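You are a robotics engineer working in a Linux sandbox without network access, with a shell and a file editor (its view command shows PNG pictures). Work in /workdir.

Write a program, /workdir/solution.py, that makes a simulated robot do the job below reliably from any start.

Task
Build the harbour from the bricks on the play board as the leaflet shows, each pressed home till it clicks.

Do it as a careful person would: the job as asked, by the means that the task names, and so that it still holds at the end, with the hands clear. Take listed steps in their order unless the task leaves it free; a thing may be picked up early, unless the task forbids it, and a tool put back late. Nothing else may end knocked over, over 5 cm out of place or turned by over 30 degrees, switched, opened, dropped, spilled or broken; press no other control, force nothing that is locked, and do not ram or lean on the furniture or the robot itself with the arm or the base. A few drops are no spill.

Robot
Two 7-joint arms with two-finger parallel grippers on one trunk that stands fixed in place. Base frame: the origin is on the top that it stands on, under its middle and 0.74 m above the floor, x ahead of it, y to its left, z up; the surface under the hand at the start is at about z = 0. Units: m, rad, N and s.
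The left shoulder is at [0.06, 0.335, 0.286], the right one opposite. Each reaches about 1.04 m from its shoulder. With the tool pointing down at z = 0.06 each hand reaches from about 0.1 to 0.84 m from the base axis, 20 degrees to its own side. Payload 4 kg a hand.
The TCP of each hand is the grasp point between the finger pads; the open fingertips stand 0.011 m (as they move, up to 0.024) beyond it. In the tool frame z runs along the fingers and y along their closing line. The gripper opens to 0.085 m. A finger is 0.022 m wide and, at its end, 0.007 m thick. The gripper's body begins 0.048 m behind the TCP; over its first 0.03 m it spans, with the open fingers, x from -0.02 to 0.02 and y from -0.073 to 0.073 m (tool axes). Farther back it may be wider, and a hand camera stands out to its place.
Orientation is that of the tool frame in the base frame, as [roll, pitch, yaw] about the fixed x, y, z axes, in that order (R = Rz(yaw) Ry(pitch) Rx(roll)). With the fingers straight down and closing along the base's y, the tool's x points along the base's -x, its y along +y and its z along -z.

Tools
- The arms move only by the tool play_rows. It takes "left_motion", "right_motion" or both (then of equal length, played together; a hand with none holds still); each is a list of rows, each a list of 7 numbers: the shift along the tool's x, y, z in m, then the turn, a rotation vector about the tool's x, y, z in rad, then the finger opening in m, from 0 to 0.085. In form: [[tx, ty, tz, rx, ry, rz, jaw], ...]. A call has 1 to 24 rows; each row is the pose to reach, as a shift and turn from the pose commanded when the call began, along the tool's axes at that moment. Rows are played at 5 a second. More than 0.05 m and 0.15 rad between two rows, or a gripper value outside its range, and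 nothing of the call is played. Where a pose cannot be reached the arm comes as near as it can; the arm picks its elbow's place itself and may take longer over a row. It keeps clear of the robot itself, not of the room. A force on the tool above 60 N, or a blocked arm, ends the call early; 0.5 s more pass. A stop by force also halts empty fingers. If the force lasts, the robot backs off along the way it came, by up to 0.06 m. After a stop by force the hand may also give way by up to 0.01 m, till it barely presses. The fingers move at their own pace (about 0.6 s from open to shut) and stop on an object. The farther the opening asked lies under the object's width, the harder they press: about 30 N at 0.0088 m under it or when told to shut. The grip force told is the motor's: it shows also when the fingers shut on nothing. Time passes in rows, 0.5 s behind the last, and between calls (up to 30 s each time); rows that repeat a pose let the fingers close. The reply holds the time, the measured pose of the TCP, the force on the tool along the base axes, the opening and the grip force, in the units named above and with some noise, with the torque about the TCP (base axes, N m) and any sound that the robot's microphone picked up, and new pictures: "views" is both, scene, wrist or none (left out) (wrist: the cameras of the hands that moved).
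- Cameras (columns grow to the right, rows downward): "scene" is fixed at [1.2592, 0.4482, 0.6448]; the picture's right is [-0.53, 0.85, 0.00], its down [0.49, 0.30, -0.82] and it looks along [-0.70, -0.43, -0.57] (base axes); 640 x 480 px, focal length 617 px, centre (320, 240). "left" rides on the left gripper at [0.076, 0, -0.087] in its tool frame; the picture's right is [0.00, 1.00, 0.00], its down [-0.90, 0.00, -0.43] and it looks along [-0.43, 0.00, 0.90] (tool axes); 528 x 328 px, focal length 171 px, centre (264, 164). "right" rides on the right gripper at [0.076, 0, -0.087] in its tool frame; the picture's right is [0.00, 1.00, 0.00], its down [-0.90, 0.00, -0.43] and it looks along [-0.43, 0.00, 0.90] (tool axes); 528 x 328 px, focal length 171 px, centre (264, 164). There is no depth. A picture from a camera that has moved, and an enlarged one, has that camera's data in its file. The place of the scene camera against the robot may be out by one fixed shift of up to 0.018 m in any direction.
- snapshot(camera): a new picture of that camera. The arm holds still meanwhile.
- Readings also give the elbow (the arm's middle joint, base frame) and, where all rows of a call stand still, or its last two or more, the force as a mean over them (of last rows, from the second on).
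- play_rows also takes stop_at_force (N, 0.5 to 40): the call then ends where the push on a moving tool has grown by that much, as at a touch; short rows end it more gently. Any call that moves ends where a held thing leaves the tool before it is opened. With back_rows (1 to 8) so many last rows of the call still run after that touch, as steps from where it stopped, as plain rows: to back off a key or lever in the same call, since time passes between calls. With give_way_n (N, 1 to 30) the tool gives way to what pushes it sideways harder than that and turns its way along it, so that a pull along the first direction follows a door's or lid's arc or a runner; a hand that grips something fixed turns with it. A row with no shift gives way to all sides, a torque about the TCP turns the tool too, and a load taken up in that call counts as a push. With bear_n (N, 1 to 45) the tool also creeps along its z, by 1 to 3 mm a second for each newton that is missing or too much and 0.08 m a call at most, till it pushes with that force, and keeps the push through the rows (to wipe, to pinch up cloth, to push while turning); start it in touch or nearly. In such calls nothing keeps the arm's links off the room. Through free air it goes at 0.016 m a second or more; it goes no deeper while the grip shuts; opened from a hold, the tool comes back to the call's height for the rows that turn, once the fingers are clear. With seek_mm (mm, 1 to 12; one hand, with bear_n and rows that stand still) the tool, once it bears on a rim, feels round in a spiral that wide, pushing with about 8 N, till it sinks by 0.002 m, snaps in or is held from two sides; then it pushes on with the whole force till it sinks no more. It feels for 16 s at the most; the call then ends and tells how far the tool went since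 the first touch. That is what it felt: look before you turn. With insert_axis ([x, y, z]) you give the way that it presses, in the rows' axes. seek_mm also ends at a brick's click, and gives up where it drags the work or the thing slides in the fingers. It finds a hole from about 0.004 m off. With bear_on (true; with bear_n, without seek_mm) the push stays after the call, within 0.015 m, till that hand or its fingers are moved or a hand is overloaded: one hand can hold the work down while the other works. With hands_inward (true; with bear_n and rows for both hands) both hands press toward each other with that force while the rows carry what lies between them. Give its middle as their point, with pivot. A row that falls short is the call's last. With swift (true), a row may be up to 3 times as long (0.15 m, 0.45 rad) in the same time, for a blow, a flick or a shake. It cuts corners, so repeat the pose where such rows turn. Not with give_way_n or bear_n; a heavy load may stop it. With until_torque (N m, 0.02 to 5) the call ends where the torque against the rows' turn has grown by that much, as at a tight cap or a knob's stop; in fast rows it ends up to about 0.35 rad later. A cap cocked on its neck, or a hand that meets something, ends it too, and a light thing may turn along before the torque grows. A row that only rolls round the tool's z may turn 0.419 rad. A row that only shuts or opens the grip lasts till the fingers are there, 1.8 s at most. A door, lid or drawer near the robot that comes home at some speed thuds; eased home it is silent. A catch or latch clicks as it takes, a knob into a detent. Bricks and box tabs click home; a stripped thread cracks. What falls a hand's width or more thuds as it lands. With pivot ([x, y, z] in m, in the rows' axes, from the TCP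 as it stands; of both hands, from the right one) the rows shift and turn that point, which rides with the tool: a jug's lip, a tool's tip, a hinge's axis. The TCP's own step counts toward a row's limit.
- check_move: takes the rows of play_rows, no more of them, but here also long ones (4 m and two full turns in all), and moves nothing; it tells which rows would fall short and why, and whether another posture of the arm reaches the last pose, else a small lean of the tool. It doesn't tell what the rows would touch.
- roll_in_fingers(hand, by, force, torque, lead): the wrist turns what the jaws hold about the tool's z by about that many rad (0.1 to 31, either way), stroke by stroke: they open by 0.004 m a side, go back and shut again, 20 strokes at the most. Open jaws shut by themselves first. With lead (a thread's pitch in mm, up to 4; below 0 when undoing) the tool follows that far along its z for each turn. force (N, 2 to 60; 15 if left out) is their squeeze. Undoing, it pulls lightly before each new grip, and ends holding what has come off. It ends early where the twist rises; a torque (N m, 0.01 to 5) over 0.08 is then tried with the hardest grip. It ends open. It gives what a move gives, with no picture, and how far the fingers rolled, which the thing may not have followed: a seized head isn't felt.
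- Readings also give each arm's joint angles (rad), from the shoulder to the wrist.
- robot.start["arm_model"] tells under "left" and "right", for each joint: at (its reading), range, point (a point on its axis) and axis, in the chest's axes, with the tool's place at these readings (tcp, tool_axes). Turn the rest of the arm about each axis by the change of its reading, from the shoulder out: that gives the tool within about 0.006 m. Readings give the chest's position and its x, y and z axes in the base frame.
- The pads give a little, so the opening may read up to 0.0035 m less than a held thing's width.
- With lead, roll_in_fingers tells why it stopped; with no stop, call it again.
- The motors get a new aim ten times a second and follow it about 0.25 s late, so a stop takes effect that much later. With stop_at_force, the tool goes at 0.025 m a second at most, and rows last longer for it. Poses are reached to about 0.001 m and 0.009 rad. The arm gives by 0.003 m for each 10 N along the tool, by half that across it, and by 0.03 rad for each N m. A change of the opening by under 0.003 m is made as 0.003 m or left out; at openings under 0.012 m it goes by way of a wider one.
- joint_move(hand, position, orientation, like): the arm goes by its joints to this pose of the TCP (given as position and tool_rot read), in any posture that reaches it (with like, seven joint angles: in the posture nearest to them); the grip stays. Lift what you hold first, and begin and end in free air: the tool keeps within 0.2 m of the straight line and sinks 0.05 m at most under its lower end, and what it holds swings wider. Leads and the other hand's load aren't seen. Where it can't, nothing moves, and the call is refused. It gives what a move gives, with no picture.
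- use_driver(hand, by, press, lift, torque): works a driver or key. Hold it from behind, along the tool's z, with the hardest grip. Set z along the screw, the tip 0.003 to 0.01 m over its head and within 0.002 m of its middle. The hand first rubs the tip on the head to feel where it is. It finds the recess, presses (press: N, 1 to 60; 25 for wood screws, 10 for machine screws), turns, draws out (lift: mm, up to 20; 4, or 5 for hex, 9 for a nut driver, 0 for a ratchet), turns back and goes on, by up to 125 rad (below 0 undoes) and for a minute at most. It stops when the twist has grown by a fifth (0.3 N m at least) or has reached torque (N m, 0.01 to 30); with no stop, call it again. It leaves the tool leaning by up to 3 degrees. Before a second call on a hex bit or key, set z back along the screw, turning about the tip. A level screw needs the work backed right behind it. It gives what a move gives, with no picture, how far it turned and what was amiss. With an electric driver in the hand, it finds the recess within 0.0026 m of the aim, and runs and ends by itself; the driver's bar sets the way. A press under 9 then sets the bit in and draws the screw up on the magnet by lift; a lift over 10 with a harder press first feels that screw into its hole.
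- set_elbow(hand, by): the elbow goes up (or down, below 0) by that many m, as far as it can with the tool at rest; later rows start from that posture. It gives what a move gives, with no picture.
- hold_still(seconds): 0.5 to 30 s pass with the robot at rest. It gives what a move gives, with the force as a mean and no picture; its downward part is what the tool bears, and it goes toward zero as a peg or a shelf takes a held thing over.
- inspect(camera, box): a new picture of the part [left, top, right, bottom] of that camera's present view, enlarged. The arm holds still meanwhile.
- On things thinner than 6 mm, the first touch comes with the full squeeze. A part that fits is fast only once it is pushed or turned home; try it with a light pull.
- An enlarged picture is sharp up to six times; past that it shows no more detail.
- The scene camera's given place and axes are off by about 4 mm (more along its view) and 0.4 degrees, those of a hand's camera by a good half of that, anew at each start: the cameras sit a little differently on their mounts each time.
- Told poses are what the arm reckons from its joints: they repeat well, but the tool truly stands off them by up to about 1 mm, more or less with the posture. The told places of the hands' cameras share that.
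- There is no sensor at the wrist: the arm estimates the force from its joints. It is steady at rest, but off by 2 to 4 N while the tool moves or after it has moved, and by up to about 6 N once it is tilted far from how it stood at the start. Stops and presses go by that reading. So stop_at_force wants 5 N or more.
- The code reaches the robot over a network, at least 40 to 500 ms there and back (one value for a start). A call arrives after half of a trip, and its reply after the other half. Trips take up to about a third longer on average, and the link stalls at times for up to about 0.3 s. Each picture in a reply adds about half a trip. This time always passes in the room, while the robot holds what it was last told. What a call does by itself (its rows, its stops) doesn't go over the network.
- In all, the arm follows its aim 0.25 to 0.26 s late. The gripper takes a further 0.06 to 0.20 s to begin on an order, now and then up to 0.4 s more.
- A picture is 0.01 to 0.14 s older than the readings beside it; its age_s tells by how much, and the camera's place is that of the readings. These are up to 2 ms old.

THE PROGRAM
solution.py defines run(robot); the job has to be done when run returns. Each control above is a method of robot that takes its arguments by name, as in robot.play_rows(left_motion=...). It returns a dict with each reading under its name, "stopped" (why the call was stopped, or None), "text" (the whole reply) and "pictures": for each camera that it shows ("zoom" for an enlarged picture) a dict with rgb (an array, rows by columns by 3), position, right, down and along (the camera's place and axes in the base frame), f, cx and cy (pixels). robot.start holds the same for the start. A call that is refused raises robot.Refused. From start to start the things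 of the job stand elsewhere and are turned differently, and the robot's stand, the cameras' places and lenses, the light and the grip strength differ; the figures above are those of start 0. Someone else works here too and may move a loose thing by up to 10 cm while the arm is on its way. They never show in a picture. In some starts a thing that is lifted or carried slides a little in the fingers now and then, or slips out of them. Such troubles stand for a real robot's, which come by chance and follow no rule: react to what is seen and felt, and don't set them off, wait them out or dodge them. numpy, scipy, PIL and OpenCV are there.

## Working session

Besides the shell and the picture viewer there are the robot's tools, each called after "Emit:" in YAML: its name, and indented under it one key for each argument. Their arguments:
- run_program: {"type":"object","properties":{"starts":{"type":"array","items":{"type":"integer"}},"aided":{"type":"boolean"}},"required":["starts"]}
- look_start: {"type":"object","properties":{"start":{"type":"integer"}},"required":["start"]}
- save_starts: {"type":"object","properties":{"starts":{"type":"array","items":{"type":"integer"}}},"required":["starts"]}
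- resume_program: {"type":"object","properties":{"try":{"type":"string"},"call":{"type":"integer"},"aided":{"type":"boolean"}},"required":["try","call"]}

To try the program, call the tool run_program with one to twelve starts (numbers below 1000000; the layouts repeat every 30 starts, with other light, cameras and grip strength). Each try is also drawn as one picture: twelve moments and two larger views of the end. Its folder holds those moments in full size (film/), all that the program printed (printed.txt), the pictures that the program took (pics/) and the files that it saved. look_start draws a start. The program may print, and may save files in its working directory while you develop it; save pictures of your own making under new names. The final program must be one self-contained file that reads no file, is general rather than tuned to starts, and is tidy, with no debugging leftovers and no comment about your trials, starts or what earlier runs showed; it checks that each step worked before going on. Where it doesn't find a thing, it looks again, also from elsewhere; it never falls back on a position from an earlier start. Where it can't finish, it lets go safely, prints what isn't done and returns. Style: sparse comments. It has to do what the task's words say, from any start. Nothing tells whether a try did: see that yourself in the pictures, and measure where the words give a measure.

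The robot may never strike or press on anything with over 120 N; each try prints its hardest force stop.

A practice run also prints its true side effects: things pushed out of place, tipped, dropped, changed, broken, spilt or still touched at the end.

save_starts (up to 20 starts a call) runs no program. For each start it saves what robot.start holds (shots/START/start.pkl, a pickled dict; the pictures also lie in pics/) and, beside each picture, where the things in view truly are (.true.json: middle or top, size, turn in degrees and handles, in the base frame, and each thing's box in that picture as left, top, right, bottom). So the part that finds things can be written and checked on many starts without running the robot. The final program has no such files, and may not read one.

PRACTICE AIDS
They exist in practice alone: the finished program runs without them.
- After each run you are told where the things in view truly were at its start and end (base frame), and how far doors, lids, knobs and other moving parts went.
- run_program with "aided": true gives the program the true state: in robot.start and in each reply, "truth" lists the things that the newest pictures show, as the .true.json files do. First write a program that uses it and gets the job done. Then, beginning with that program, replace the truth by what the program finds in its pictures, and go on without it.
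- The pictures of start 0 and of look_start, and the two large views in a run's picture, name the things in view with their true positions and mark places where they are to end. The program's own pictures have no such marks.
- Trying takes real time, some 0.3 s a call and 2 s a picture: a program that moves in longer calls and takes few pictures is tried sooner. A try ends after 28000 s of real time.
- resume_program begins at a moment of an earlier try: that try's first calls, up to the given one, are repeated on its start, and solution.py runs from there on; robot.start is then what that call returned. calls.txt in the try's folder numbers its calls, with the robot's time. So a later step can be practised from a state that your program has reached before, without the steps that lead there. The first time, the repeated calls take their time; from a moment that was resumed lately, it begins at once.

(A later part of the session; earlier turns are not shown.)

```bash
cd /workdir; cat dev/harness.py; cat dev/build.py; grep -E '!!|SOUND.*(thud|pop|crack)|stopped' runs/019_*/log.txt | cut -c1-200 | head -60
```

```text
# ---- development harness
import pickle as _pickle, time as _time, traceback as _tb
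np.set_printoptions(precision=3, suppress=True, linewidth=200)
_LOG, _CALLS = [], []
def note(*a):
    clock = next((c[2]['clock'] for c in _CALLS[::-1] if 'clock' in c[2]), 0)
    _LOG.append(f'[{len(_CALLS)} {clock:.0f}] ' + ' '.join(str(x.round(3 if np.abs(x).max() < 1 else 1)) if isinstance(x, np.ndarray) else str(x) for x in a))
_print = print
def print(*a):
    note('!!', *a)
class _Recorder:
    def __init__(s, robot): s._r = robot; s.start = robot.start; s.Refused = robot.Refused
    def __getattr__(s, name):
        def call(**k):
            try: r = getattr(s._r, name)(**k)
            except s.Refused as e:
                _CALLS.append((name, k, {'refused': str(e)})); note('REFUSED', e); raise
            lean = dict(r)
            if r.get('pictures'): lean['pictures'] = {n: {**p, 'rgb': None} for n, p in r['pictures'].items()}
            _CALLS.append((name, k, lean))
            for row in r.get('text', '').splitlines():
                if 'heard' in row and 'click' not in row: note('SOUND', row)
            return r
        return call
_run = run
def run(robot):
    t0 = _time.time()
    try: _run(_Recorder(robot))
    except Exception:
        _LOG.append(_tb.format_exc()); _print(_tb.format_exc()[-700:])
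    note('real', round(_time.time() - t0), 'cpu', round(_time.process_time()))
    _print([l for l in _LOG if '!!' in l][-1][:90] if any('!!' in l for l in _LOG) else '', _LOG[-1])
    open('log.txt', 'w').write('\n'.join(_LOG) + '\n')
    _pickle.dump((robot.start, _CALLS), open('calls.pkl', 'wb'))
import sys,glob
src=''.join(open(f).read() for f in sorted(glob.glob('/workdir/src/*.py')))
if 'final' in sys.argv:
    src=''.join(l for l in src.splitlines(True) if not l.rstrip().endswith('#D'))
else:
    for a in sys.argv[1:]:
        src+='\n'+open(a).read()
    src+=open('/workdir/dev/harness.py').read()
open('/workdir/solution.py','w').write(src)
compile(src,'solution.py','exec'); print(len(src.splitlines()),'lines')
runs/019_start30/log.txt:[486 656] SOUND heard: pop
runs/019_start30/log.txt:[520 704] !! The harbour is built.
runs/019_start37/log.txt:[546 740] !! The harbour is built.
runs/019_start38/log.txt:[171 316] !! the yellow 2x4 does not go onto its seat; trying again
runs/019_start38/log.txt:[326 607] SOUND heard: pop
runs/019_start38/log.txt:[586 1067] !! The harbour is built.
runs/019_start39/log.txt:[537 832] !! The harbour is built.
runs/019_start42/log.txt:[530 934] !! The harbour is built.
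runs/019_start43/log.txt:[46 85] stopped left stopped in row 17 (left hand): the held thing left the tool; the commanded pose is now the measured one [-0.5 -0.1  0.5]
runs/019_start43/log.txt:[46 85] !! the left hand was stopped on its way; trying again
runs/019_start43/log.txt:[88 158] stopped left stopped in row 9 (left hand): the held thing left the tool; the commanded pose is now the measured one [-0.4  1.2 -0.2]
runs/019_start43/log.txt:[88 158] !! the left hand was stopped on its way; trying again
runs/019_start43/log.txt:[245 427] stopped right stopped in row 5 (right hand): the held thing left the tool; the commanded pose is now the measured one [1.1 0.4 0. ]
runs/019_start43/log.txt:[245 427] !! the right hand was stopped on its way; trying again
runs/019_start43/log.txt:[380 655] stopped left stopped in row 5 (left hand): the held thing left the tool; the commanded pose is now the measured one [-0.2 -0.6  5.6]
runs/019_start43/log.txt:[380 655] !! the white round was not put down; trying again
runs/019_start43/log.txt:[495 841] stopped right stopped in row 3 (right hand): the held thing left the tool; the commanded pose is now the measured one [0.8 0.6 0.2]
runs/019_start43/log.txt:[495 841] !! the green round was not lifted; trying again
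runs/019_start43/log.txt:[599 1012] !! The harbour is built.
runs/019_start44/log.txt:[590 1107] !! The harbour is built.
runs/019_start45/log.txt:[532 838] !! The harbour is built.
runs/019_start46/log.txt:[514 718] stopped right stopped in row 4 (right hand): the held thing left the tool; the commanded pose is now the measured one [ 1.8  1.9 -2.1]
runs/019_start46/log.txt:[514 718] !! the right hand was stopped on its way; trying again
runs/019_start46/log.txt:[563 797] SOUND heard: pop
runs/019_start46/log.txt:[594 842] !! The harbour is built.
runs/019_start47/log.txt:[371 559] !! the yellow 2x2 does not go onto its seat; trying again
runs/019_start47/log.txt:[392 584] SOUND heard: pop
runs/019_start47/log.txt:[398 590] !! the yellow 2x2 does not go onto its seat; trying again
runs/019_start47/log.txt:[557 1085] !! Stopped: no white round is in sight.
runs/019_start47/log.txt:[559 1131] !! Not set: white round, yellow 2x2, red plate, orange 2x6, green round, white 2x2, white slope, black round.
runs/019_start54/log.txt:[67 106] stopped right stopped in row 6 (right hand): the held thing left the tool; the commanded pose is now the measured one [0.7 0.1 0.7]
runs/019_start54/log.txt:[67 106] !! the right hand was stopped on its way; trying again
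runs/019_start54/log.txt:[638 944] !! The harbour is built.
runs/019_start55/log.txt:[553 801] !! The harbour is built.
```

```bash
cd /workdir; sed -n 1,330p src/f_job.py
```

```text
# ---------------------------------------------------------------- keeping track of the workplace

class Impasse(Exception):
    """The job cannot be finished."""


@lru_cache(None)
def harbour(built):
    """The plate with these bricks on it."""
    return assembly([('base', np.eye(4))] + [(seat.shape, seat.pose) for seat in built])


class Workplace:
    """What is known of the board, the plate and the bricks, and how the hands get about among them."""

    def __init__(self, robot):
        self.link = Link(robot)
        self.hands = [Hand(self.link, name) for name in ('left', 'right')]
        self.board = self.plate = self.held = self.last_seen = None
        self.seats, self.built, self.loose, self.letdowns = seats(), [], [], []
        self.surveyed = self.plate_known = self.lost = False
        self.afield = 0.0

    def to_do(self):
        return [seat for seat in self.seats if seat not in self.built]

    def standing(self):
        return [seat.moved(self.plate) for seat in self.built]

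    def base(self):
        return [] if self.plate is None else [hull_of('base').moved(self.plate)]

    def fixtures(self, hand):
        """The surroundings, both shoulders, and the parked hand with all that lies behind it."""
        parked = next(h for h in self.hands if h is not hand).rest[:3, 3]
        away = frame(turn(np.arctan2(*(parked - self.board.point(0, 0))[1::-1]) * Z), parked)
        return surroundings(self.board) + [column(h.shoulder, 0.06, 0, 0.34) for h in self.hands] + [
            Solid(apply(away, box((-0.1, 1), (-1, 1), (-0.15, 1))))]

    def spaces(self, without=()):
        things = self.base() + [brick.hull for brick in self.standing() + self.loose if brick not in without]
        return {hand: Space(self.board, things, self.fixtures(hand)) for hand in self.hands}

    def park(self, hand):
        if apart(hand.pose, hand.rest) > 0.02:
            self.travel(hand, hand.rest)
        if hand.wound_up:
            hand.unwind()

    def bring(self, hand, goal, opening=None):
        """Takes a hand to a pose in free air, after parking the other."""
        for other in self.hands:
            if other is not hand or hand.wound_up and not self.held:
                self.park(other)
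        self.travel(hand, goal, opening)

    def travel(self, hand, goal, opening=None):
        load = self.held.load if self.held and self.held.hand is hand else None
        hand.jaw = hand.jaw if opening is None else opening
        body, idle = hand_body(max(hand.opening, hand.jaw), load), hand.force
        for _ in range(2):
            arrived = hand.follow(route(hand, goal, self.spaces()[hand], body, load is not None))
            if not arrived or np.linalg.norm(hand.force) > max(14, np.linalg.norm(idle)):
                self.plate_known = False
                if lean(goal) > 25 * DEG:
                    hand.shunned.append(goal)
                raise Mishap(f'the {hand.name} hand was stopped on its way')
            if apart(hand.pose, goal) < 4 * MM:
                return
            note('short', hand.name, (hand.pose - goal)[:3, 3] / MM, round(apart(hand.pose, goal) / MM), hand.joints, np.array(hand.posture(goal)))  #D
        if apart(hand.pose, goal) > 12 * MM:
            hand.shunned.append(goal)
            hand.unwind()
            raise Mishap(f'the {hand.name} hand fell short')

    def look(self, hand, point=None, radius=None):
        view = hand.picture(point, radius)
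        view.hide(hand.fingers())
        if self.held and self.held.hand is hand:
            view.hide([self.held.load.moved(hand.pose)], 2 * MM / view.pixel_size(hand.pose[:3, 3]))
        bare = self.board.mask(view)
        for solid in self.base() + [brick.hull for brick in self.standing() + self.loose]:
            if view.pixel_size(solid.corners).min() > 0:
                bare &= 1 - view.mask_of(solid.corners, 2)
        hand.gain = view.balance(bare, hand.gain)
        return view

    def blockers(self, brick):
        return [b.body for b in self.standing() + self.loose if 5 * MM < np.linalg.norm(b.centre - brick.centre) < 0.12]

    def study(self, view, covered=()):
        """Confirms or forgets the loose bricks that a sharp picture shows whole, and adds new ones."""
        doubtful = []
        for brick in list(self.loose):
            if view.pixel_size(brick.centre) > 0.8 * MM or not view.shows(brick.hull.corners).all():
                continue
            blockers = self.blockers(brick)
            fit = settle(view, brick.shape, brick.pose, self.board, blockers)
            if fit.share < 0.6:
                continue
            colour, filled = colour_of(view, brick.shape, fit.pose, blockers)
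            brick.pose, brick.support = fit.pose, fit.support * (colour == brick.colour and fills(fit, filled))
            if brick.support < 0.66:
                self.loose.remove(brick)
                doubtful += [brick] if brick.support > 0.45 else []
                note('doubt', brick, brick.centre, round(fit.support, 2), colour, round(filled, 2))  #D
        supports = self.base() + [brick.hull for brick in self.standing()]
        found = new_bricks(view, self.board, self.standing() + self.loose, supports, self.afield, covered)
        # The leaflet's pictures look like bricks.
        found = [b for b in found if all(solid.distance(b.centre) > 0 for solid in surroundings(self.board))]
        for brick in doubtful:
            rivals = [b for b in found if b.hull.distance(brick.centre) < 0 or brick.hull.distance(b.centre) < 0]
            if all(b.support < brick.support + (0.03 if b.kind == brick.kind else -0.02) for b in rivals):
                found = [b for b in found if b not in rivals] + [brick]
        self.loose += found
        note('found', [f'{b} {b.centre.round(3)} t{tilt(b.pose) / DEG:.0f} s{b.support:.2f}' for b in found]) if found else 0  #D

    def scan(self, hand, point, radius, covered=()):
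        """Takes an overview and enlarges every spot in it that is not accounted for."""
        overview, seen = self.look(hand, point, radius), []
        surplus = Counter(brick.kind for brick in self.built + self.loose) - KINDS
        for brick in list(self.loose):
            if overview.shows(brick.hull.corners).all():
                colour, filled = colour_of(overview, brick.shape, brick.pose, self.blockers(brick))
                misread = brick.kind in surplus and np.linalg.norm(brick.centre - point) < radius
                if misread or colour and filled < 0.25:
                    self.loose.remove(brick)
                    note('gone', brick, brick.centre)  #D
        while len(seen) < 16:
            strays = blobs(overview, self.board, self.standing() + self.loose, self.afield, covered)
            spots = [p for p in (overview.at_height(middle(blob), 20 * MM) for _, blob in strays)
                     if np.linalg.norm(p - point) < 1.6 * radius and all(np.linalg.norm(p - q) > 0.025 for q in seen)]
            if not spots:
                break
            seen.append(min(spots, key=lambda p: np.linalg.norm(p - point)))
            self.study(self.look(hand, seen[-1], 0.07), covered)

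    def overlook(self, point, height, turned=0.0):
        """Brings the nearer hand above a point, or the one that holds a brick."""
        hand = self.held.hand if self.held else min(self.hands, key=lambda h: np.linalg.norm(h.shoulder - point))
        yaw = np.arctan2(*(point - hand.shoulder)[1::-1]) + turned
        goal = frame(pointing_down(yaw), (*point[:2], height))
        if self.held:
            goal = shifted(goal, -0.05 * goal[:3, 0])
        self.bring(hand, hand.within_reach(goal, 0.695), None if self.held else WIDE_OPEN)
        return hand

    def track_plate(self, hand, view, point):
        """Corrects the plate's pose from a close picture; False if the picture does not bear it out."""
        blockers = [brick.body for brick in self.loose if np.linalg.norm(brick.centre - point) < 0.15]
        point = np.array([*point[:2], BOARD_TOP + THIN])
        fit = fit_plate(view, harbour(tuple(self.built)), self.plate, point, blockers)
        note('plate', round(fit.support, 2), round(fit.length, 2), (inverse(self.plate) @ fit.pose)[:3, 3] / MM)  #D
        self.plate_known = fit.support > 0.48
        if self.plate_known:
            self.plate = fit.pose
        if fit.support > 0.75:
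            hand.trim(fit.pose[2, 3] - BOARD_TOP)
        return self.plate_known

    def plate_in_place(self, hand):
        """Whether the hand's wide view shows the plate's edges where they were; its studs alone look alike."""
        wide = self.look(hand)
        wide.hide([brick.hull for brick in self.standing() + self.loose if wide.pixel_size(brick.centre) > 0], 3)
        mismatch = plate_mismatch(wide, self.plate)
        note('mismatch', round(mismatch * 1e4, 1)) if mismatch > 0.5e-4 else 0  #D
        self.plate_known = mismatch < 1.2e-4
        return self.plate_known

    def inspect_plate(self, turned):
        """Looks down at the plate for its pose and for bricks that lie on it; False if it is not clearly seen."""
        hand, model = self.overlook(self.plate[:3, 3], 0.24, turned), harbour(tuple(self.built))
        rough = plate_by_colour(self.look(hand), self.plate[:3, 3], heading(self.plate))
        if rough is None:
            return False
        view = self.look(hand, rough[:3, 3], 0.12)
        blockers = [brick.body for brick in self.loose if np.linalg.norm(brick.centre - rough[:3, 3]) < 0.17]
        fit = locate_plate(view, model, (self.plate, rough), blockers)
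        note('review', round(fit.support, 2), (inverse(self.plate) @ fit.pose)[:3, 3] / MM, (inverse(fit.pose) @ rough)[:3, 3] / MM)  #D
        if fit.support < 0.5:
            self.plate = self.plate if self.built else rough
            return False
        self.plate, self.plate_known = fit.pose, True
        note('covered', len(covered_studs(view, model, self.plate)))  #D
        self.scan(hand, self.plate[:3, 3], 0.12, covered_studs(view, model, self.plate))
        return True

    def review_plate(self):
        if not any(map(self.inspect_plate, (0, 1.2, -1.2))):
            raise Mishap('the base plate is not clearly seen')

    def find_board(self):
        for attempt in range(3):
            for name in ('scene', 'left', 'right'):
                self.board = board_in_scene(View.of(self.link.call('snapshot', camera=name)['pictures'][name]))
                if self.board:
                    return
            for hand in self.hands:
                hand.glide(shifted(hand.rest, (0.1 * attempt, 0, 0.03)), 0.04, stop_at_force=15)
        raise Mishap('the play board is not in sight')

    def choose_rests(self):
        """Lets each hand wait as far out to its side as the board's ends allow."""
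        for hand in self.hands:
            for T in map(hand.drawn_in, np.arange(0, 80, 15) * DEG):
                if abs((inverse(self.board.pose) @ T)[1, 3]) < self.board.half[1] - 0.03:
                    hand.rest = T

    def survey(self):
        """Looks over the whole board from above each half of it."""
        self.find_board()
        self.choose_rests()
        sides, centre = (0.21, -0.21), self.board.point(0, 0)
        views = [self.look(self.overlook(self.board.point(-0.01, side), 0.36)) for side in sides]
        self.board = board_in_views(views, self.board)
        plates = [T for T in (plate_by_colour(view, centre, 0) for view in views) if T is not None]
        if not plates:
            raise Mishap('the base plate is not in sight')
        self.plate, self.last_seen = plates[-1], centre
        for side in sides[::-1]:
            self.scan(self.overlook(self.board.point(-0.01, side), 0.36), self.board.point(0, side), 0.2)
        self.surveyed = True

    def tries_at(self, brick):
        return sum(np.linalg.norm(brick.centre - spot) < 0.02 for spot in self.letdowns)

    def candidates(self, seat):
        """The loose bricks for a seat, but for those that have twice been gone for in vain."""
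        return [brick for brick in self.loose if brick.kind == seat.kind and self.tries_at(brick) < 2]

    def search(self, seat):
        """Looks for a brick from one place after another; after a loss, for all of its kind."""
        wanted = sum(other.kind == seat.kind for other in self.to_do()) if self.lost else 1
        places = [self.board.point(0, y) for y in np.linspace(-0.33, 0.33, 5)]
        places.sort(key=lambda p: np.linalg.norm(p - self.last_seen))
        views = ((0.24, 0, 0), (0.2, 1.4, 0), (0.2, -1.4, 0.09), (0.36, 0, 0.2))
        for (height, turned, afield), point in product(views, [self.last_seen] + places + [None]):
            if len(self.candidates(seat)) >= wanted:
                break
            self.afield = afield
            if point is None:
                self.inspect_plate(turned + 1.2 * (turned <= 0))
            else:
                self.scan(self.overlook(point, height, turned), point, 0.15 + afield)
        self.lost = False
        if not self.candidates(seat):
            if not self.letdowns:
                raise Impasse(f'no {seat} is in sight')
            self.letdowns = []


# ---------------------------------------------------------------- building

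POISE = 6.5 * MM


class Builder(Workplace):

    def __init__(self, robot):
        super().__init__(robot)
        self.site = None

    def effort(self, plate, limit=np.inf):
        """How hard the harbour is to build with the plate in this pose."""
        bricks, total = [seat.moved(plate) for seat in self.built + self.to_do()], 0
        if min(self.board.inset(brick.body.corners).min() for brick in bricks[len(self.built):]) < -4 * MM:
            return np.inf
        for k in reversed(range(len(self.built), len(bricks))):
            things, costs = [hull_of('base').moved(plate)] + [brick.hull for brick in bricks[:k]], []
            for hand in self.hands:
                space = Space(self.board, things, self.fixtures(hand))
                costs.append(min(seating(hand, bricks[k], hold, 2 * PITCH, space)[0]
                                 for hold in square_holds(bricks[k].shape)))
            total += min(costs) + min(max(costs), 5) / 2 + (np.inf if min(costs) > 4.5 else 0)
            if total >= limit:
                return np.inf
        return total

    def lying_by(self, plate, margin):
        """The loose bricks within a margin of the plate, were it in this pose."""
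        base = hull_of('base').moved(plate)
        return [b for b in self.loose if base.distance(b.body.corners * (1, 1, 0) + 12 * MM * Z).min() < margin]

    def choose_site(self):
        """Which way round to build, and the least shift of the plate that brings every seat within reach."""
        ways = [self.plate] + [self.plate @ frame(turn(np.pi * Z))] * (not self.built)
        inward = unit((self.board.point(-0.1, 0) - self.plate[:3, 3]) * (1, 1, 0))
        best, limit = None, np.inf
        for length in np.arange(0, 0.16, 0.015):
            for angle in (0, 0.4, -0.4, 0.8, -0.8) if length else (0,):
                shift = length * turn(angle * Z) @ inward
                for way in ways:
                    toll = 300 * length + 8 * (length > 0) + 4 * len(self.lying_by(shifted(way, shift), 5 * MM))
                    cost = toll + self.effort(shifted(way, shift), limit - toll) if toll < limit else np.inf
                    if cost < limit:
                        best, limit = (way, shift), cost
        if best is None:
            raise Mishap('there is no place for the plate within reach')
        note('site', best[1], round(limit, 1))  #D
        return best

    def prepare_plate(self):
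        self.plate, shift = self.choose_site()
        if shift.any():
            self.drag_plate(shift + 6 * MM * unit(shift))
        else:
            self.site = self.plate

    def drag_plate(self, shift):
        """Slides the plate over the board with the open fingertips on its studs."""
        goal = shifted(self.plate, shift)
        for brick in self.lying_by(goal, 3 * MM):
            self.clear_away(brick, [hull_of('base').moved(goal)])
        ways = []
        for (hand, space), ahead, yaw in product(self.spaces().items(), (0.015, 0.035), np.arange(12) * 30 * DEG):
            T = frame(pointing_down(yaw), self.plate[:3, 3] + ahead * unit(shift))
            T = shifted(T, (THIN + STUD_HEIGHT + fingertip(WIDE_OPEN) + 6 * MM) * Z)
            cost = sum(hand.strain(P) + space.crowding(hand_body(WIDE_OPEN), P) for P in (T, shifted(T, shift)))
            ways.append((cost + abs(T[:3, 1] @ unit(shift)) + 20 * ahead, hand, T))
        cost, hand, T = min(ways, key=lambda way: way[0])
        if cost == np.inf:
            raise Mishap('the base plate is out of reach')
        self.bring(hand, hand.within_reach(shifted(T, 0.06 * Z)), WIDE_OPEN)
        if not self.plate_in_place(hand):
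            return
        self.plate_known = False
        hand.glide(T)
        hand.glide(shifted(T, -9.5 * MM * Z), 1.5 * MM, stop_at_force=8)
```

Emit:
run_program:
  starts: [100,101,102,103,104,105,106,107,108,109,110,111]
  aided: false

```text
start 100: the program ran to its end; ended at 826 s after 557 calls; force stops 0; side effects: none; picture: runs/023_start100/film.png
truly, at the start (base frame, m): blue base plate middle [0.564, 0.001, 0.014], turned 91.0 degrees; grey two-by-four brick middle [0.609, 0.307, 0.021], turned -91.0 degrees; grey two-by-four brick middle [0.514, -0.249, 0.021], turned -176.0 degrees; grey two-by-four brick middle [0.673, 0.309, 0.021], turned 90.0 degrees; red two-by-four brick middle [0.528, 0.398, 0.018], turned 65.0 degrees; yellow two-by-four brick middle [0.432, -0.127, 0.021], turned 62.0 degrees; white round brick middle [0.463, 0.213, 0.021], turned 106.0 degrees; red two-by-four brick middle [0.436, -0.216, 0.021], turned 89.0 degrees; red round brick middle [0.695, -0.284, 0.021], turned -52.0 degrees; green two-by-two sloped brick middle [0.715, -0.196, 0.021], turned 179.0 degrees; green two-by-two sloped brick middle [0.547, -0.347, 0.021], turned 90.0 degrees; black two-by-two sloped brick middle [0.655, -0.149, 0.021], turned -179.0 degrees; black two-by-two sloped brick middle [0.685, 0.373, 0.021], turned -107.0 degrees; white round brick middle [0.56, -0.192, 0.021], turned -17.0 degrees; yellow two-by-two brick middle [0.586, 0.38, 0.021], turned -180.0 degrees; red two-by-two building plate middle [0.727, -0.147, 0.012], turned 104.0 degrees
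truly, at the end (base frame, m): blue base plate middle [0.556, -0.005, 0.014], turned 91.0 degrees; grey two-by-four brick middle [0.51, -0.071, 0.027], turned 91.0 degrees; grey two-by-four brick middle [0.507, 0.057, 0.027], turned -89.0 degrees; grey two-by-four brick middle [0.508, -0.007, 0.027], turned 91.0 degrees; red two-by-four brick middle [0.51, -0.071, 0.066], turned 91.0 degrees; yellow two-by-four brick middle [0.508, -0.007, 0.046], turned 91.0 degrees; white round brick middle [0.506, 0.073, 0.046], turned 91.0 degrees; red two-by-four brick middle [0.51, -0.071, 0.046], turned 91.0 degrees; red round brick middle [0.506, 0.073, 0.066], turned 1.0 degrees; green two-by-two sloped brick middle [0.508, 0.009, 0.066], turned 92.0 degrees; green two-by-two sloped brick middle [0.509, -0.023, 0.066], turned -89.0 degrees; black two-by-two sloped brick middle [0.51, -0.087, 0.085], turned -89.0 degrees; black two-by-two sloped brick middle [0.509, -0.055, 0.085], turned 91.0 degrees; white round brick middle [0.506, 0.073, 0.085], turned 1.0 degrees; yellow two-by-two brick middle [0.506, 0.073, 0.104], turned -89.0 degrees; red two-by-two building plate middle [0.507, 0.073, 0.117], turned 91.0 degrees
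[557 826] !! The harbour is built. [557 826] real 1634 cpu 53

start 101: the program ran to its end; ended at 894 s after 544 calls; force stops 0; side effects: none; picture: runs/023_start101/film.png
truly, at the start (base frame, m): blue base plate middle [0.604, -0.044, 0.014], turned -145.0 degrees; grey two-by-four brick middle [0.489, 0.333, 0.021], turned -137.0 degrees; grey two-by-four brick middle [0.543, -0.272, 0.021], turned 89.0 degrees; grey two-by-four brick middle [0.635, 0.331, 0.021], turned -79.0 degrees; red two-by-four brick middle [0.707, 0.399, 0.018], turned 22.0 degrees; yellow two-by-four brick middle [0.481, -0.239, 0.021], turned -87.0 degrees; white round brick middle [0.539, 0.164, 0.021], turned -107.0 degrees; red two-by-four brick middle [0.439, -0.124, 0.021], turned 14.0 degrees; red round brick middle [0.721, -0.208, 0.017], turned -133.0 degrees; green two-by-two sloped brick middle [0.676, -0.347, 0.021], turned 33.0 degrees; green two-by-two sloped brick middle [0.519, -0.398, 0.017], turned 10.0 degrees; black two-by-two sloped brick middle [0.547, -0.188, 0.021], turned 94.0 degrees; black two-by-two sloped brick middle [0.691, 0.294, 0.021], turned -2.0 degrees; white round brick middle [0.65, -0.234, 0.021], turned 168.0 degrees; yellow two-by-two brick middle [0.562, 0.391, 0.019], turned -48.0 degrees; red two-by-two building plate middle [0.422, -0.377, 0.014], turned -150.0 degrees
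truly, at the end (base frame, m): blue base plate middle [0.602, -0.043, 0.014], turned -145.0 degrees; grey two-by-four brick middle [0.522, -0.041, 0.027], turned -145.0 degrees; grey two-by-four brick middle [0.574, -0.004, 0.027], turned 35.0 degrees; grey two-by-four brick middle [0.627, 0.033, 0.027], turned 35.0 degrees; red two-by-four brick middle [0.522, -0.041, 0.066], turned 35.0 degrees; yellow two-by-four brick middle [0.574, -0.004, 0.046], turned -145.0 degrees; white round brick middle [0.64, 0.042, 0.046], turned -145.0 degrees; red two-by-four brick middle [0.522, -0.041, 0.046], turned 35.0 degrees; red round brick middle [0.639, 0.042, 0.066], turned -145.0 degrees; green two-by-two sloped brick middle [0.587, 0.005, 0.066], turned 35.0 degrees; green two-by-two sloped brick middle [0.561, -0.014, 0.066], turned -145.0 degrees; black two-by-two sloped brick middle [0.509, -0.051, 0.085], turned -145.0 degrees; black two-by-two sloped brick middle [0.535, -0.032, 0.085], turned 35.0 degrees; white round brick middle [0.639, 0.042, 0.085], turned -144.0 degrees; yellow two-by-two brick middle [0.639, 0.042, 0.104], turned -54.0 degrees; red two-by-two building plate middle [0.639, 0.042, 0.117], turned -54.0 degrees
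[544 894] !! The harbour is built. [544 894] real 1718 cpu 59

start 102: the program ran to its end; ended at 863 s after 550 calls; force stops 0; side effects: none; picture: runs/023_start102/film.png
truly, at the start (base frame, m): blue base plate middle [0.571, -0.064, 0.014], turned 15.0 degrees; grey two-by-four brick middle [0.696, 0.398, 0.018], turned -29.0 degrees; grey two-by-four brick middle [0.481, -0.399, 0.016], turned 0.0 degrees; grey two-by-four brick middle [0.673, 0.309, 0.021], turned 90.0 degrees; red two-by-four brick middle [0.57, 0.393, 0.019], turned -102.0 degrees; yellow two-by-four brick middle [0.481, -0.239, 0.021], turned -87.0 degrees; white round brick middle [0.495, 0.378, 0.021], turned 116.0 degrees; red two-by-four brick middle [0.477, -0.315, 0.021], turned -28.0 degrees; red round brick middle [0.709, -0.265, 0.021], turned -134.0 degrees; green two-by-two sloped brick middle [0.717, -0.157, 0.021], turned -132.0 degrees; green two-by-two sloped brick middle [0.547, -0.347, 0.021], turned 90.0 degrees; black two-by-two sloped brick middle [0.637, -0.221, 0.021], turned 135.0 degrees; black two-by-two sloped brick middle [0.562, 0.156, 0.021], turned 0.0 degrees; white round brick middle [0.624, -0.284, 0.021], turned -71.0 degrees; yellow two-by-two brick middle [0.589, 0.228, 0.021], turned 44.0 degrees; red two-by-two building plate middle [0.563, -0.281, 0.014], turned -80.0 degrees
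truly, at the end (base frame, m): blue base plate middle [0.569, -0.064, 0.014], turned 15.0 degrees; grey two-by-four brick middle [0.495, -0.034, 0.027], turned 15.0 degrees; grey two-by-four brick middle [0.618, 0.0, 0.027], turned 15.0 degrees; grey two-by-four brick middle [0.557, -0.017, 0.027], turned -165.0 degrees; red two-by-four brick middle [0.495, -0.034, 0.066], turned 15.0 degrees; yellow two-by-four brick middle [0.557, -0.017, 0.046], turned 15.0 degrees; white round brick middle [0.634, 0.004, 0.085], turned 105.0 degrees; red two-by-four brick middle [0.495, -0.034, 0.046], turned 15.0 degrees; red round brick middle [0.634, 0.004, 0.066], turned -75.0 degrees; green two-by-two sloped brick middle [0.541, -0.022, 0.066], turned -165.0 degrees; green two-by-two sloped brick middle [0.572, -0.013, 0.066], turned 15.0 degrees; black two-by-two sloped brick middle [0.48, -0.039, 0.085], turned -165.0 degrees; black two-by-two sloped brick middle [0.51, -0.03, 0.085], turned 15.0 degrees; white round brick middle [0.634, 0.004, 0.046], turned -75.0 degrees; yellow two-by-two brick middle [0.634, 0.004, 0.104], turned 105.0 degrees; red two-by-two building plate middle [0.634, 0.004, 0.117], turned -75.0 degrees
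[550 863] !! The harbour is built. [550 863] real 1714 cpu 188

start 103: the program ran to its end; ended at 979 s after 544 calls; force stops 0; side effects: none; picture: runs/023_start103/film.png
truly, at the start (base frame, m): blue base plate middle [0.532, 0.01, 0.014], turned -92.0 degrees; grey two-by-four brick middle [0.581, 0.298, 0.021], turned 64.0 degrees; grey two-by-four brick middle [0.643, -0.149, 0.021], turned -68.0 degrees; grey two-by-four brick middle [0.706, 0.307, 0.021], turned -39.0 degrees; red two-by-four brick middle [0.483, 0.233, 0.021], turned 63.0 degrees; yellow two-by-four brick middle [0.485, -0.155, 0.021], turned 35.0 degrees; white round brick middle [0.587, 0.393, 0.017], turned -14.0 degrees; red two-by-four brick middle [0.445, -0.235, 0.021], turned -123.0 degrees; red round brick middle [0.706, -0.243, 0.021], turned 42.0 degrees; green two-by-two sloped brick middle [0.721, -0.402, 0.016], turned -97.0 degrees; green two-by-two sloped brick middle [0.596, -0.282, 0.021], turned -111.0 degrees; black two-by-two sloped brick middle [0.591, -0.356, 0.021], turned 175.0 degrees; black two-by-two sloped brick middle [0.616, 0.16, 0.021], turned 89.0 degrees; white round brick middle [0.58, -0.154, 0.021], turned -173.0 degrees; yellow two-by-two brick middle [0.52, 0.306, 0.021], turned 99.0 degrees; red two-by-two building plate middle [0.519, -0.254, 0.014], turned 91.0 degrees
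truly, at the end (base frame, m): blue base plate middle [0.528, 0.013, 0.014], turned -91.0 degrees; grey two-by-four brick middle [0.481, 0.078, 0.027], turned -91.0 degrees; grey two-by-four brick middle [0.48, 0.014, 0.027], turned 89.0 degrees; grey two-by-four brick middle [0.478, -0.05, 0.027], turned -91.0 degrees; red two-by-four brick middle [0.478, -0.05, 0.066], turned -91.0 degrees; yellow two-by-four brick middle [0.48, 0.014, 0.046], turned 89.0 degrees; white round brick middle [0.481, 0.094, 0.085], turned 89.0 degrees; red two-by-four brick middle [0.478, -0.05, 0.046], turned -91.0 degrees; red round brick middle [0.481, 0.094, 0.066], turned 89.0 degrees; green two-by-two sloped brick middle [0.48, 0.03, 0.066], turned 89.0 degrees; green two-by-two sloped brick middle [0.479, -0.002, 0.066], turned -91.0 degrees; black two-by-two sloped brick middle [0.478, -0.066, 0.085], turned -91.0 degrees; black two-by-two sloped brick middle [0.479, -0.034, 0.085], turned 89.0 degrees; white round brick middle [0.481, 0.094, 0.046], turned 179.0 degrees; yellow two-by-two brick middle [0.481, 0.094, 0.104], turned 89.0 degrees; red two-by-two building plate middle [0.481, 0.094, 0.117], turned 179.0 degrees
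[544 979] !! The harbour is built. [544 979] real 1904 cpu 90

start 104: the program ran to its end; ended at 793 s after 612 calls; force stops 0; side effects: none; picture: runs/023_start104/film.png
truly, at the start (base frame, m): blue base plate middle [0.541, -0.003, 0.014], turned 169.0 degrees; grey two-by-four brick middle [0.567, 0.404, 0.018], turned -58.0 degrees; grey two-by-four brick middle [0.636, -0.216, 0.021], turned 86.0 degrees; grey two-by-four brick middle [0.668, 0.155, 0.021], turned -179.0 degrees; red two-by-four brick middle [0.477, 0.309, 0.021], turned 3.0 degrees; yellow two-by-four brick middle [0.436, -0.163, 0.021], turned -36.0 degrees; white round brick middle [0.486, 0.162, 0.021], turned -33.0 degrees; red two-by-four brick middle [0.43, -0.367, 0.021], turned -136.0 degrees; red round brick middle [0.607, -0.394, 0.016], turned -180.0 degrees; green two-by-two sloped brick middle [0.707, -0.226, 0.021], turned 175.0 degrees; green two-by-two sloped brick middle [0.527, -0.237, 0.021], turned 54.0 degrees; black two-by-two sloped brick middle [0.528, -0.162, 0.021], turned 29.0 degrees; black two-by-two sloped brick middle [0.569, 0.174, 0.021], turned 24.0 degrees; white round brick middle [0.588, -0.151, 0.021], turned 102.0 degrees; yellow two-by-two brick middle [0.53, 0.247, 0.021], turned 140.0 degrees; red two-by-two building plate middle [0.499, -0.371, 0.014], turned -171.0 degrees
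truly, at the end (base frame, m): blue base plate middle [0.536, 0.001, 0.014], turned 168.0 degrees; grey two-by-four brick middle [0.464, -0.032, 0.027], turned -12.0 degrees; grey two-by-four brick middle [0.526, -0.046, 0.027], turned -12.0 degrees; grey two-by-four brick middle [0.589, -0.06, 0.027], turned 168.0 degrees; red two-by-four brick middle [0.589, -0.06, 0.046], turned -12.0 degrees; yellow two-by-four brick middle [0.526, -0.046, 0.046], turned -12.0 degrees; white round brick middle [0.448, -0.029, 0.046], turned -12.0 degrees; red two-by-four brick middle [0.589, -0.06, 0.066], turned 168.0 degrees; red round brick middle [0.448, -0.029, 0.066], turned -102.0 degrees; green two-by-two sloped brick middle [0.511, -0.043, 0.066], turned 168.0 degrees; green two-by-two sloped brick middle [0.542, -0.049, 0.066], turned -12.0 degrees; black two-by-two sloped brick middle [0.604, -0.063, 0.085], turned -12.0 degrees; black two-by-two sloped brick middle [0.573, -0.056, 0.085], turned 168.0 degrees; white round brick middle [0.448, -0.029, 0.085], turned 78.0 degrees; yellow two-by-two brick middle [0.448, -0.029, 0.104], turned 168.0 degrees; red two-by-two building plate middle [0.448, -0.029, 0.117], turned -102.0 degrees
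[612 792] !! The harbour is built. [612 792] real 1569 cpu 76

start 105: the program ran to its end; ended at 777 s after 552 calls; force stops 0; side effects: none; picture: runs/023_start105/film.png
truly, at the start (base frame, m): blue base plate middle [0.589, -0.01, 0.014], turned -155.0 degrees; grey two-by-four brick middle [0.524, 0.305, 0.021], turned -2.0 degrees; grey two-by-four brick middle [0.595, -0.253, 0.021], turned -168.0 degrees; grey two-by-four brick middle [0.691, 0.318, 0.021], turned -178.0 degrees; red two-by-four brick middle [0.517, 0.376, 0.021], turned 49.0 degrees; yellow two-by-four brick middle [0.458, -0.175, 0.021], turned -56.0 degrees; white round brick middle [0.484, 0.218, 0.021], turned -19.0 degrees; red two-by-four brick middle [0.481, -0.333, 0.021], turned 93.0 degrees; red round brick middle [0.512, -0.249, 0.021], turned 52.0 degrees; green two-by-two sloped brick middle [0.664, -0.187, 0.021], turned -2.0 degrees; green two-by-two sloped brick middle [0.555, -0.387, 0.021], turned -107.0 degrees; black two-by-two sloped brick middle [0.543, -0.188, 0.021], turned 94.0 degrees; black two-by-two sloped brick middle [0.587, 0.211, 0.021], turned 33.0 degrees; white round brick middle [0.613, -0.181, 0.021], turned 160.0 degrees; yellow two-by-two brick middle [0.678, 0.395, 0.018], turned 111.0 degrees; red two-by-two building plate middle [0.425, -0.392, 0.013], turned -30.0 degrees
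truly, at the end (base frame, m): blue base plate middle [0.584, -0.006, 0.014], turned -154.0 degrees; grey two-by-four brick middle [0.605, -0.05, 0.027], turned 26.0 degrees; grey two-by-four brick middle [0.662, -0.022, 0.027], turned -154.0 degrees; grey two-by-four brick middle [0.547, -0.077, 0.027], turned -154.0 degrees; red two-by-four brick middle [0.662, -0.022, 0.066], turned 26.0 degrees; yellow two-by-four brick middle [0.605, -0.049, 0.046], turned 26.0 degrees; white round brick middle [0.533, -0.084, 0.046], turned -64.0 degrees; red two-by-four brick middle [0.662, -0.022, 0.046], turned -154.0 degrees; red round brick middle [0.533, -0.084, 0.066], turned 26.0 degrees; green two-by-two sloped brick middle [0.619, -0.042, 0.066], turned 26.0 degrees; green two-by-two sloped brick middle [0.59, -0.056, 0.066], turned -154.0 degrees; black two-by-two sloped brick middle [0.677, -0.015, 0.085], turned 26.0 degrees; black two-by-two sloped brick middle [0.648, -0.028, 0.085], turned -154.0 degrees; white round brick middle [0.533, -0.084, 0.085], turned -154.0 degrees; yellow two-by-two brick middle [0.533, -0.084, 0.104], turned 26.0 degrees; red two-by-two building plate middle [0.533, -0.084, 0.117], turned -64.0 degrees
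[552 777] !! The harbour is built. [552 777] real 1681 cpu 77

start 106: the program ran to its end; ended at 836 s after 562 calls; force stops 0; side effects: none; picture: runs/023_start106/film.png
truly, at the start (base frame, m): blue base plate middle [0.453, 0.305, 0.014], turned 56.0 degrees; grey two-by-four brick middle [0.208, 0.495, 0.021], turned -138.0 degrees; grey two-by-four brick middle [0.576, 0.121, 0.021], turned 134.0 degrees; grey two-by-four brick middle [0.112, 0.584, 0.021], turned -116.0 degrees; red two-by-four brick middle [0.235, 0.66, 0.021], turned -153.0 degrees; yellow two-by-four brick middle [0.461, 0.103, 0.021], turned 46.0 degrees; white round brick middle [0.135, 0.506, 0.021], turned 51.0 degrees; red two-by-four brick middle [0.569, -0.025, 0.021], turned 170.0 degrees; red round brick middle [0.68, 0.255, 0.021], turned 34.0 degrees; green two-by-two sloped brick middle [0.619, 0.279, 0.021], turned 117.0 degrees; green two-by-two sloped brick middle [0.619, 0.057, 0.021], turned 55.0 degrees; black two-by-two sloped brick middle [0.542, 0.214, 0.021], turned 145.0 degrees; black two-by-two sloped brick middle [0.298, 0.508, 0.021], turned -140.0 degrees; white round brick middle [0.614, 0.151, 0.021], turned 58.0 degrees; yellow two-by-two brick middle [0.181, 0.42, 0.021], turned 78.0 degrees; red two-by-two building plate middle [0.658, 0.189, 0.014], turned 130.0 degrees
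truly, at the end (base frame, m): blue base plate middle [0.449, 0.308, 0.014], turned 55.0 degrees; grey two-by-four brick middle [0.488, 0.28, 0.027], turned -125.0 degrees; grey two-by-four brick middle [0.525, 0.332, 0.027], turned 55.0 degrees; grey two-by-four brick middle [0.452, 0.228, 0.027], turned -125.0 degrees; red two-by-four brick middle [0.525, 0.332, 0.066], turned -125.0 degrees; yellow two-by-four brick middle [0.488, 0.28, 0.046], turned 55.0 degrees; white round brick middle [0.442, 0.215, 0.085], turned -35.0 degrees; red two-by-four brick middle [0.525, 0.332, 0.046], turned -125.0 degrees; red round brick middle [0.442, 0.215, 0.066], turned 55.0 degrees; green two-by-two sloped brick middle [0.479, 0.267, 0.066], turned -125.0 degrees; green two-by-two sloped brick middle [0.498, 0.293, 0.066], turned 55.0 degrees; black two-by-two sloped brick middle [0.534, 0.345, 0.085], turned 55.0 degrees; black two-by-two sloped brick middle [0.516, 0.319, 0.085], turned -125.0 degrees; white round brick middle [0.442, 0.215, 0.046], turned 55.0 degrees; yellow two-by-two brick middle [0.442, 0.215, 0.104], turned -35.0 degrees; red two-by-two building plate middle [0.442, 0.215, 0.117], turned 145.0 degrees
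[562 836] !! The harbour is built. [562 836] real 1662 cpu 63

start 107: the program ran to its end; ended at 871 s after 663 calls; force stops 0; side effects: none; picture: runs/023_start107/film.png
truly, at the start (base frame, m): blue base plate middle [0.643, 0.003, 0.014], turned 130.0 degrees; grey two-by-four brick middle [0.609, 0.307, 0.021], turned -91.0 degrees; grey two-by-four brick middle [0.636, -0.16, 0.021], turned -148.0 degrees; grey two-by-four brick middle [0.71, 0.337, 0.021], turned -32.0 degrees; red two-by-four brick middle [0.493, 0.341, 0.021], turned -133.0 degrees; yellow two-by-four brick middle [0.482, -0.219, 0.021], turned -149.0 degrees; white round brick middle [0.593, 0.181, 0.021], turned 72.0 degrees; red two-by-four brick middle [0.463, -0.35, 0.021], turned -165.0 degrees; red round brick middle [0.613, -0.309, 0.021], turned -93.0 degrees; green two-by-two sloped brick middle [0.543, -0.285, 0.021], turned -15.0 degrees; green two-by-two sloped brick middle [0.673, -0.344, 0.021], turned 26.0 degrees; black two-by-two sloped brick middle [0.682, -0.255, 0.021], turned 91.0 degrees; black two-by-two sloped brick middle [0.661, 0.417, 0.012], turned 149.0 degrees; white round brick middle [0.628, -0.226, 0.021], turned -12.0 degrees; yellow two-by-two brick middle [0.58, 0.379, 0.021], turned -2.0 degrees; red two-by-two building plate middle [0.725, -0.206, 0.013], turned 71.0 degrees
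truly, at the end (base frame, m): blue base plate middle [0.604, 0.013, 0.014], turned 132.0 degrees; grey two-by-four brick middle [0.525, 0.029, 0.027], turned -48.0 degrees; grey two-by-four brick middle [0.568, -0.019, 0.027], turned 132.0 degrees; grey two-by-four brick middle [0.611, -0.067, 0.027], turned -48.0 degrees; red two-by-four brick middle [0.611, -0.067, 0.066], turned 132.0 degrees; yellow two-by-four brick middle [0.568, -0.019, 0.046], turned 132.0 degrees; white round brick middle [0.515, 0.041, 0.046], turned 42.0 degrees; red two-by-four brick middle [0.611, -0.067, 0.046], turned 132.0 degrees; red round brick middle [0.515, 0.041, 0.066], turned -48.0 degrees; green two-by-two sloped brick middle [0.558, -0.007, 0.066], turned 132.0 degrees; green two-by-two sloped brick middle [0.579, -0.031, 0.066], turned -48.0 degrees; black two-by-two sloped brick middle [0.621, -0.079, 0.085], turned -48.0 degrees; black two-by-two sloped brick middle [0.6, -0.055, 0.085], turned 132.0 degrees; white round brick middle [0.515, 0.041, 0.085], turned 42.0 degrees; yellow two-by-two brick middle [0.515, 0.041, 0.104], turned 42.0 degrees; red two-by-two building plate middle [0.515, 0.041, 0.117], turned 132.0 degrees
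[663 871] !! The harbour is built. [663 871] real 1689 cpu 62

start 108: the program ran to its end; ended at 737 s after 527 calls; force stops 0; side effects: none; picture: runs/023_start108/film.png
truly, at the start (base frame, m): blue base plate middle [0.605, -0.102, 0.014], turned 176.0 degrees; grey two-by-four brick middle [0.576, 0.254, 0.021], turned 24.0 degrees; grey two-by-four brick middle [0.536, -0.357, 0.021], turned 94.0 degrees; grey two-by-four brick middle [0.517, 0.35, 0.018], turned -104.0 degrees; red two-by-four brick middle [0.468, 0.261, 0.021], turned 122.0 degrees; yellow two-by-four brick middle [0.461, -0.232, 0.021], turned -75.0 degrees; white round brick middle [0.619, 0.102, 0.021], turned 76.0 degrees; red two-by-four brick middle [0.484, -0.381, 0.021], turned 92.0 degrees; red round brick middle [0.717, -0.302, 0.021], turned -67.0 degrees; green two-by-two sloped brick middle [0.606, -0.262, 0.021], turned 81.0 degrees; green two-by-two sloped brick middle [0.536, -0.449, 0.017], turned 85.0 degrees; black two-by-two sloped brick middle [0.542, -0.27, 0.021], turned -48.0 degrees; black two-by-two sloped brick middle [0.473, 0.189, 0.021], turned -166.0 degrees; white round brick middle [0.693, -0.217, 0.021], turned 6.0 degrees; yellow two-by-two brick middle [0.591, 0.187, 0.021], turned -146.0 degrees; red two-by-two building plate middle [0.612, -0.333, 0.014], turned 94.0 degrees
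truly, at the end (base frame, m): blue base plate middle [0.597, -0.1, 0.014], turned 176.0 degrees; grey two-by-four brick middle [0.601, -0.053, 0.027], turned -4.0 degrees; grey two-by-four brick middle [0.537, -0.048, 0.027], turned 176.0 degrees; grey two-by-four brick middle [0.665, -0.057, 0.027], turned -4.0 degrees; red two-by-four brick middle [0.537, -0.048, 0.046], turned 176.0 degrees; yellow two-by-four brick middle [0.601, -0.053, 0.046], turned -4.0 degrees; white round brick middle [0.681, -0.058, 0.085], turned -4.0 degrees; red two-by-four brick middle [0.537, -0.048, 0.066], turned 176.0 degrees; red round brick middle [0.681, -0.058, 0.066], turned -94.0 degrees; green two-by-two sloped brick middle [0.585, -0.052, 0.066], turned 176.0 degrees; green two-by-two sloped brick middle [0.617, -0.054, 0.066], turned -4.0 degrees; black two-by-two sloped brick middle [0.553, -0.049, 0.085], turned -4.0 degrees; black two-by-two sloped brick middle [0.521, -0.047, 0.085], turned 176.0 degrees; white round brick middle [0.681, -0.058, 0.046], turned -4.0 degrees; yellow two-by-two brick middle [0.681, -0.058, 0.104], turned 176.0 degrees; red two-by-two building plate middle [0.681, -0.058, 0.117], turned 176.0 degrees
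[527 737] !! The harbour is built. [527 737] real 1575 cpu 94

start 109: the program ran to its end; ended at 901 s after 604 calls; force stops 0; side effects: none; picture: runs/023_start109/film.png
truly, at the start (base frame, m): blue base plate middle [0.54, -0.032, 0.014], turned 104.0 degrees; grey two-by-four brick middle [0.554, 0.126, 0.021], turned 69.0 degrees; grey two-by-four brick middle [0.577, -0.352, 0.021], turned -17.0 degrees; grey two-by-four brick middle [0.508, 0.311, 0.021], turned -89.0 degrees; red two-by-four brick middle [0.569, 0.249, 0.021], turned -54.0 degrees; yellow two-by-four brick middle [0.437, -0.297, 0.021], turned 122.0 degrees; white round brick middle [0.706, 0.184, 0.021], turned 166.0 degrees; red two-by-four brick middle [0.487, -0.419, 0.021], turned 171.0 degrees; red round brick middle [0.541, -0.286, 0.021], turned 170.0 degrees; green two-by-two sloped brick middle [0.691, -0.26, 0.021], turned 132.0 degrees; green two-by-two sloped brick middle [0.638, -0.198, 0.021], turned -85.0 degrees; black two-by-two sloped brick middle [0.535, -0.212, 0.021], turned -101.0 degrees; black two-by-two sloped brick middle [0.495, 0.158, 0.021], turned 70.0 degrees; white round brick middle [0.612, -0.273, 0.021], turned 92.0 degrees; yellow two-by-two brick middle [0.612, 0.347, 0.018], turned 24.0 degrees; red two-by-two building plate middle [0.412, -0.43, 0.014], turned -38.0 degrees
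truly, at the end (base frame, m): blue base plate middle [0.534, -0.031, 0.014], turned 103.0 degrees; grey two-by-four brick middle [0.502, -0.104, 0.027], turned 103.0 degrees; grey two-by-four brick middle [0.473, 0.021, 0.027], turned 103.0 degrees; grey two-by-four brick middle [0.488, -0.042, 0.027], turned -77.0 degrees; red two-by-four brick middle [0.502, -0.104, 0.046], turned -77.0 degrees; yellow two-by-four brick middle [0.488, -0.042, 0.046], turned -77.0 degrees; white round brick middle [0.47, 0.036, 0.085], turned 103.0 degrees; red two-by-four brick middle [0.502, -0.104, 0.066], turned -77.0 degrees; red round brick middle [0.47, 0.036, 0.066], turned -167.0 degrees; green two-by-two sloped brick middle [0.491, -0.057, 0.066], turned -77.0 degrees; green two-by-two sloped brick middle [0.484, -0.026, 0.066], turned 103.0 degrees; black two-by-two sloped brick middle [0.506, -0.12, 0.085], turned -77.0 degrees; black two-by-two sloped brick middle [0.499, -0.089, 0.085], turned 103.0 degrees; white round brick middle [0.47, 0.036, 0.046], turned 103.0 degrees; yellow two-by-two brick middle [0.47, 0.036, 0.104], turned 13.0 degrees; red two-by-two building plate middle [0.47, 0.036, 0.117], turned 13.0 degrees
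[604 901] !! The harbour is built. [604 901] real 1773 cpu 174

start 110: the program ran to its end; ended at 849 s after 573 calls; force stops 0; side effects: none; picture: runs/023_start110/film.png
truly, at the start (base frame, m): blue base plate middle [0.396, 0.383, 0.014], turned -164.0 degrees; grey two-by-four brick middle [0.167, 0.622, 0.021], turned 53.0 degrees; grey two-by-four brick middle [0.672, 0.344, 0.021], turned 36.0 degrees; grey two-by-four brick middle [0.148, 0.701, 0.019], turned 21.0 degrees; red two-by-four brick middle [0.104, 0.595, 0.021], turned 130.0 degrees; yellow two-by-four brick middle [0.455, 0.17, 0.021], turned 12.0 degrees; white round brick middle [0.31, 0.528, 0.021], turned -157.0 degrees; red two-by-four brick middle [0.536, 0.132, 0.021], turned -26.0 degrees; red round brick middle [0.633, 0.097, 0.021], turned 16.0 degrees; green two-by-two sloped brick middle [0.744, 0.181, 0.017], turned 43.0 degrees; green two-by-two sloped brick middle [0.55, 0.31, 0.021], turned 148.0 degrees; black two-by-two sloped brick middle [0.605, 0.386, 0.021], turned -45.0 degrees; black two-by-two sloped brick middle [0.163, 0.518, 0.021], turned 102.0 degrees; white round brick middle [0.585, 0.017, 0.012], turned 135.0 degrees; yellow two-by-two brick middle [0.221, 0.482, 0.021], turned 143.0 degrees; red two-by-two building plate middle [0.693, 0.28, 0.014], turned -169.0 degrees
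truly, at the end (base frame, m): blue base plate middle [0.39, 0.382, 0.014], turned -164.0 degrees; grey two-by-four brick middle [0.315, 0.41, 0.027], turned 16.0 degrees; grey two-by-four brick middle [0.377, 0.428, 0.027], turned 16.0 degrees; grey two-by-four brick middle [0.438, 0.446, 0.027], turned 16.0 degrees; red two-by-four brick middle [0.315, 0.41, 0.066], turned 16.0 degrees; yellow two-by-four brick middle [0.377, 0.428, 0.046], turned 16.0 degrees; white round brick middle [0.454, 0.45, 0.085], turned -164.0 degrees; red two-by-four brick middle [0.315, 0.41, 0.046], turned 16.0 degrees; red round brick middle [0.454, 0.45, 0.066], turned 16.0 degrees; green two-by-two sloped brick middle [0.392, 0.432, 0.066], turned 16.0 degrees; green two-by-two sloped brick middle [0.361, 0.423, 0.066], turned -164.0 degrees; black two-by-two sloped brick middle [0.3, 0.406, 0.085], turned -164.0 degrees; black two-by-two sloped brick middle [0.331, 0.415, 0.085], turned 16.0 degrees; white round brick middle [0.454, 0.45, 0.046], turned -164.0 degrees; yellow two-by-two brick middle [0.454, 0.45, 0.104], turned 106.0 degrees; red two-by-two building plate middle [0.454, 0.45, 0.117], turned -164.0 degrees
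[573 848] !! The harbour is built. [573 848] real 1711 cpu 67

start 111: the program ran to its end; ended at 750 s after 561 calls; force stops 0; side effects: none; picture: runs/023_start111/film.png
truly, at the start (base frame, m): blue base plate middle [0.597, -0.029, 0.014], turned -142.0 degrees; grey two-by-four brick middle [0.706, 0.388, 0.02], turned 152.0 degrees; grey two-by-four brick middle [0.544, -0.255, 0.021], turned -177.0 degrees; grey two-by-four brick middle [0.572, 0.381, 0.021], turned -155.0 degrees; red two-by-four brick middle [0.646, 0.295, 0.021], turned 22.0 degrees; yellow two-by-four brick middle [0.504, -0.18, 0.021], turned -29.0 degrees; white round brick middle [0.609, 0.224, 0.021], turned 88.0 degrees; red two-by-four brick middle [0.434, -0.342, 0.021], turned 103.0 degrees; red round brick middle [0.7, -0.224, 0.021], turned 139.0 degrees; green two-by-two sloped brick middle [0.599, -0.402, 0.012], turned 93.0 degrees; green two-by-two sloped brick middle [0.663, -0.395, 0.017], turned 0.0 degrees; black two-by-two sloped brick middle [0.547, -0.367, 0.021], turned -138.0 degrees; black two-by-two sloped brick middle [0.548, 0.271, 0.021], turned 164.0 degrees; white round brick middle [0.596, -0.174, 0.021], turned 167.0 degrees; yellow two-by-two brick middle [0.527, 0.212, 0.021], turned -66.0 degrees; red two-by-two building plate middle [0.522, -0.311, 0.014], turned -24.0 degrees
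truly, at the end (base frame, m): blue base plate middle [0.593, -0.034, 0.014], turned -141.0 degrees; grey two-by-four brick middle [0.563, 0.004, 0.027], turned -141.0 degrees; grey two-by-four brick middle [0.513, -0.036, 0.027], turned -141.0 degrees; grey two-by-four brick middle [0.613, 0.044, 0.027], turned -141.0 degrees; red two-by-four brick middle [0.513, -0.036, 0.046], turned 39.0 degrees; yellow two-by-four brick middle [0.563, 0.004, 0.046], turned 39.0 degrees; white round brick middle [0.625, 0.054, 0.046], turned 129.0 degrees; red two-by-four brick middle [0.513, -0.036, 0.066], turned -141.0 degrees; red round brick middle [0.625, 0.054, 0.066], turned 129.0 degrees; green two-by-two sloped brick middle [0.55, -0.006, 0.066], turned -141.0 degrees; green two-by-two sloped brick middle [0.575, 0.014, 0.066], turned 39.0 degrees; black two-by-two sloped brick middle [0.501, -0.047, 0.085], turned -141.0 degrees; black two-by-two sloped brick middle [0.526, -0.026, 0.085], turned 39.0 degrees; white round brick middle [0.625, 0.054, 0.085], turned -141.0 degrees; yellow two-by-two brick middle [0.625, 0.054, 0.104], turned -141.0 degrees; red two-by-two building plate middle [0.625, 0.054, 0.117], turned 39.0 degrees
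[561 750] !! The harbour is built. [561 750] real 1512 cpu 78
```

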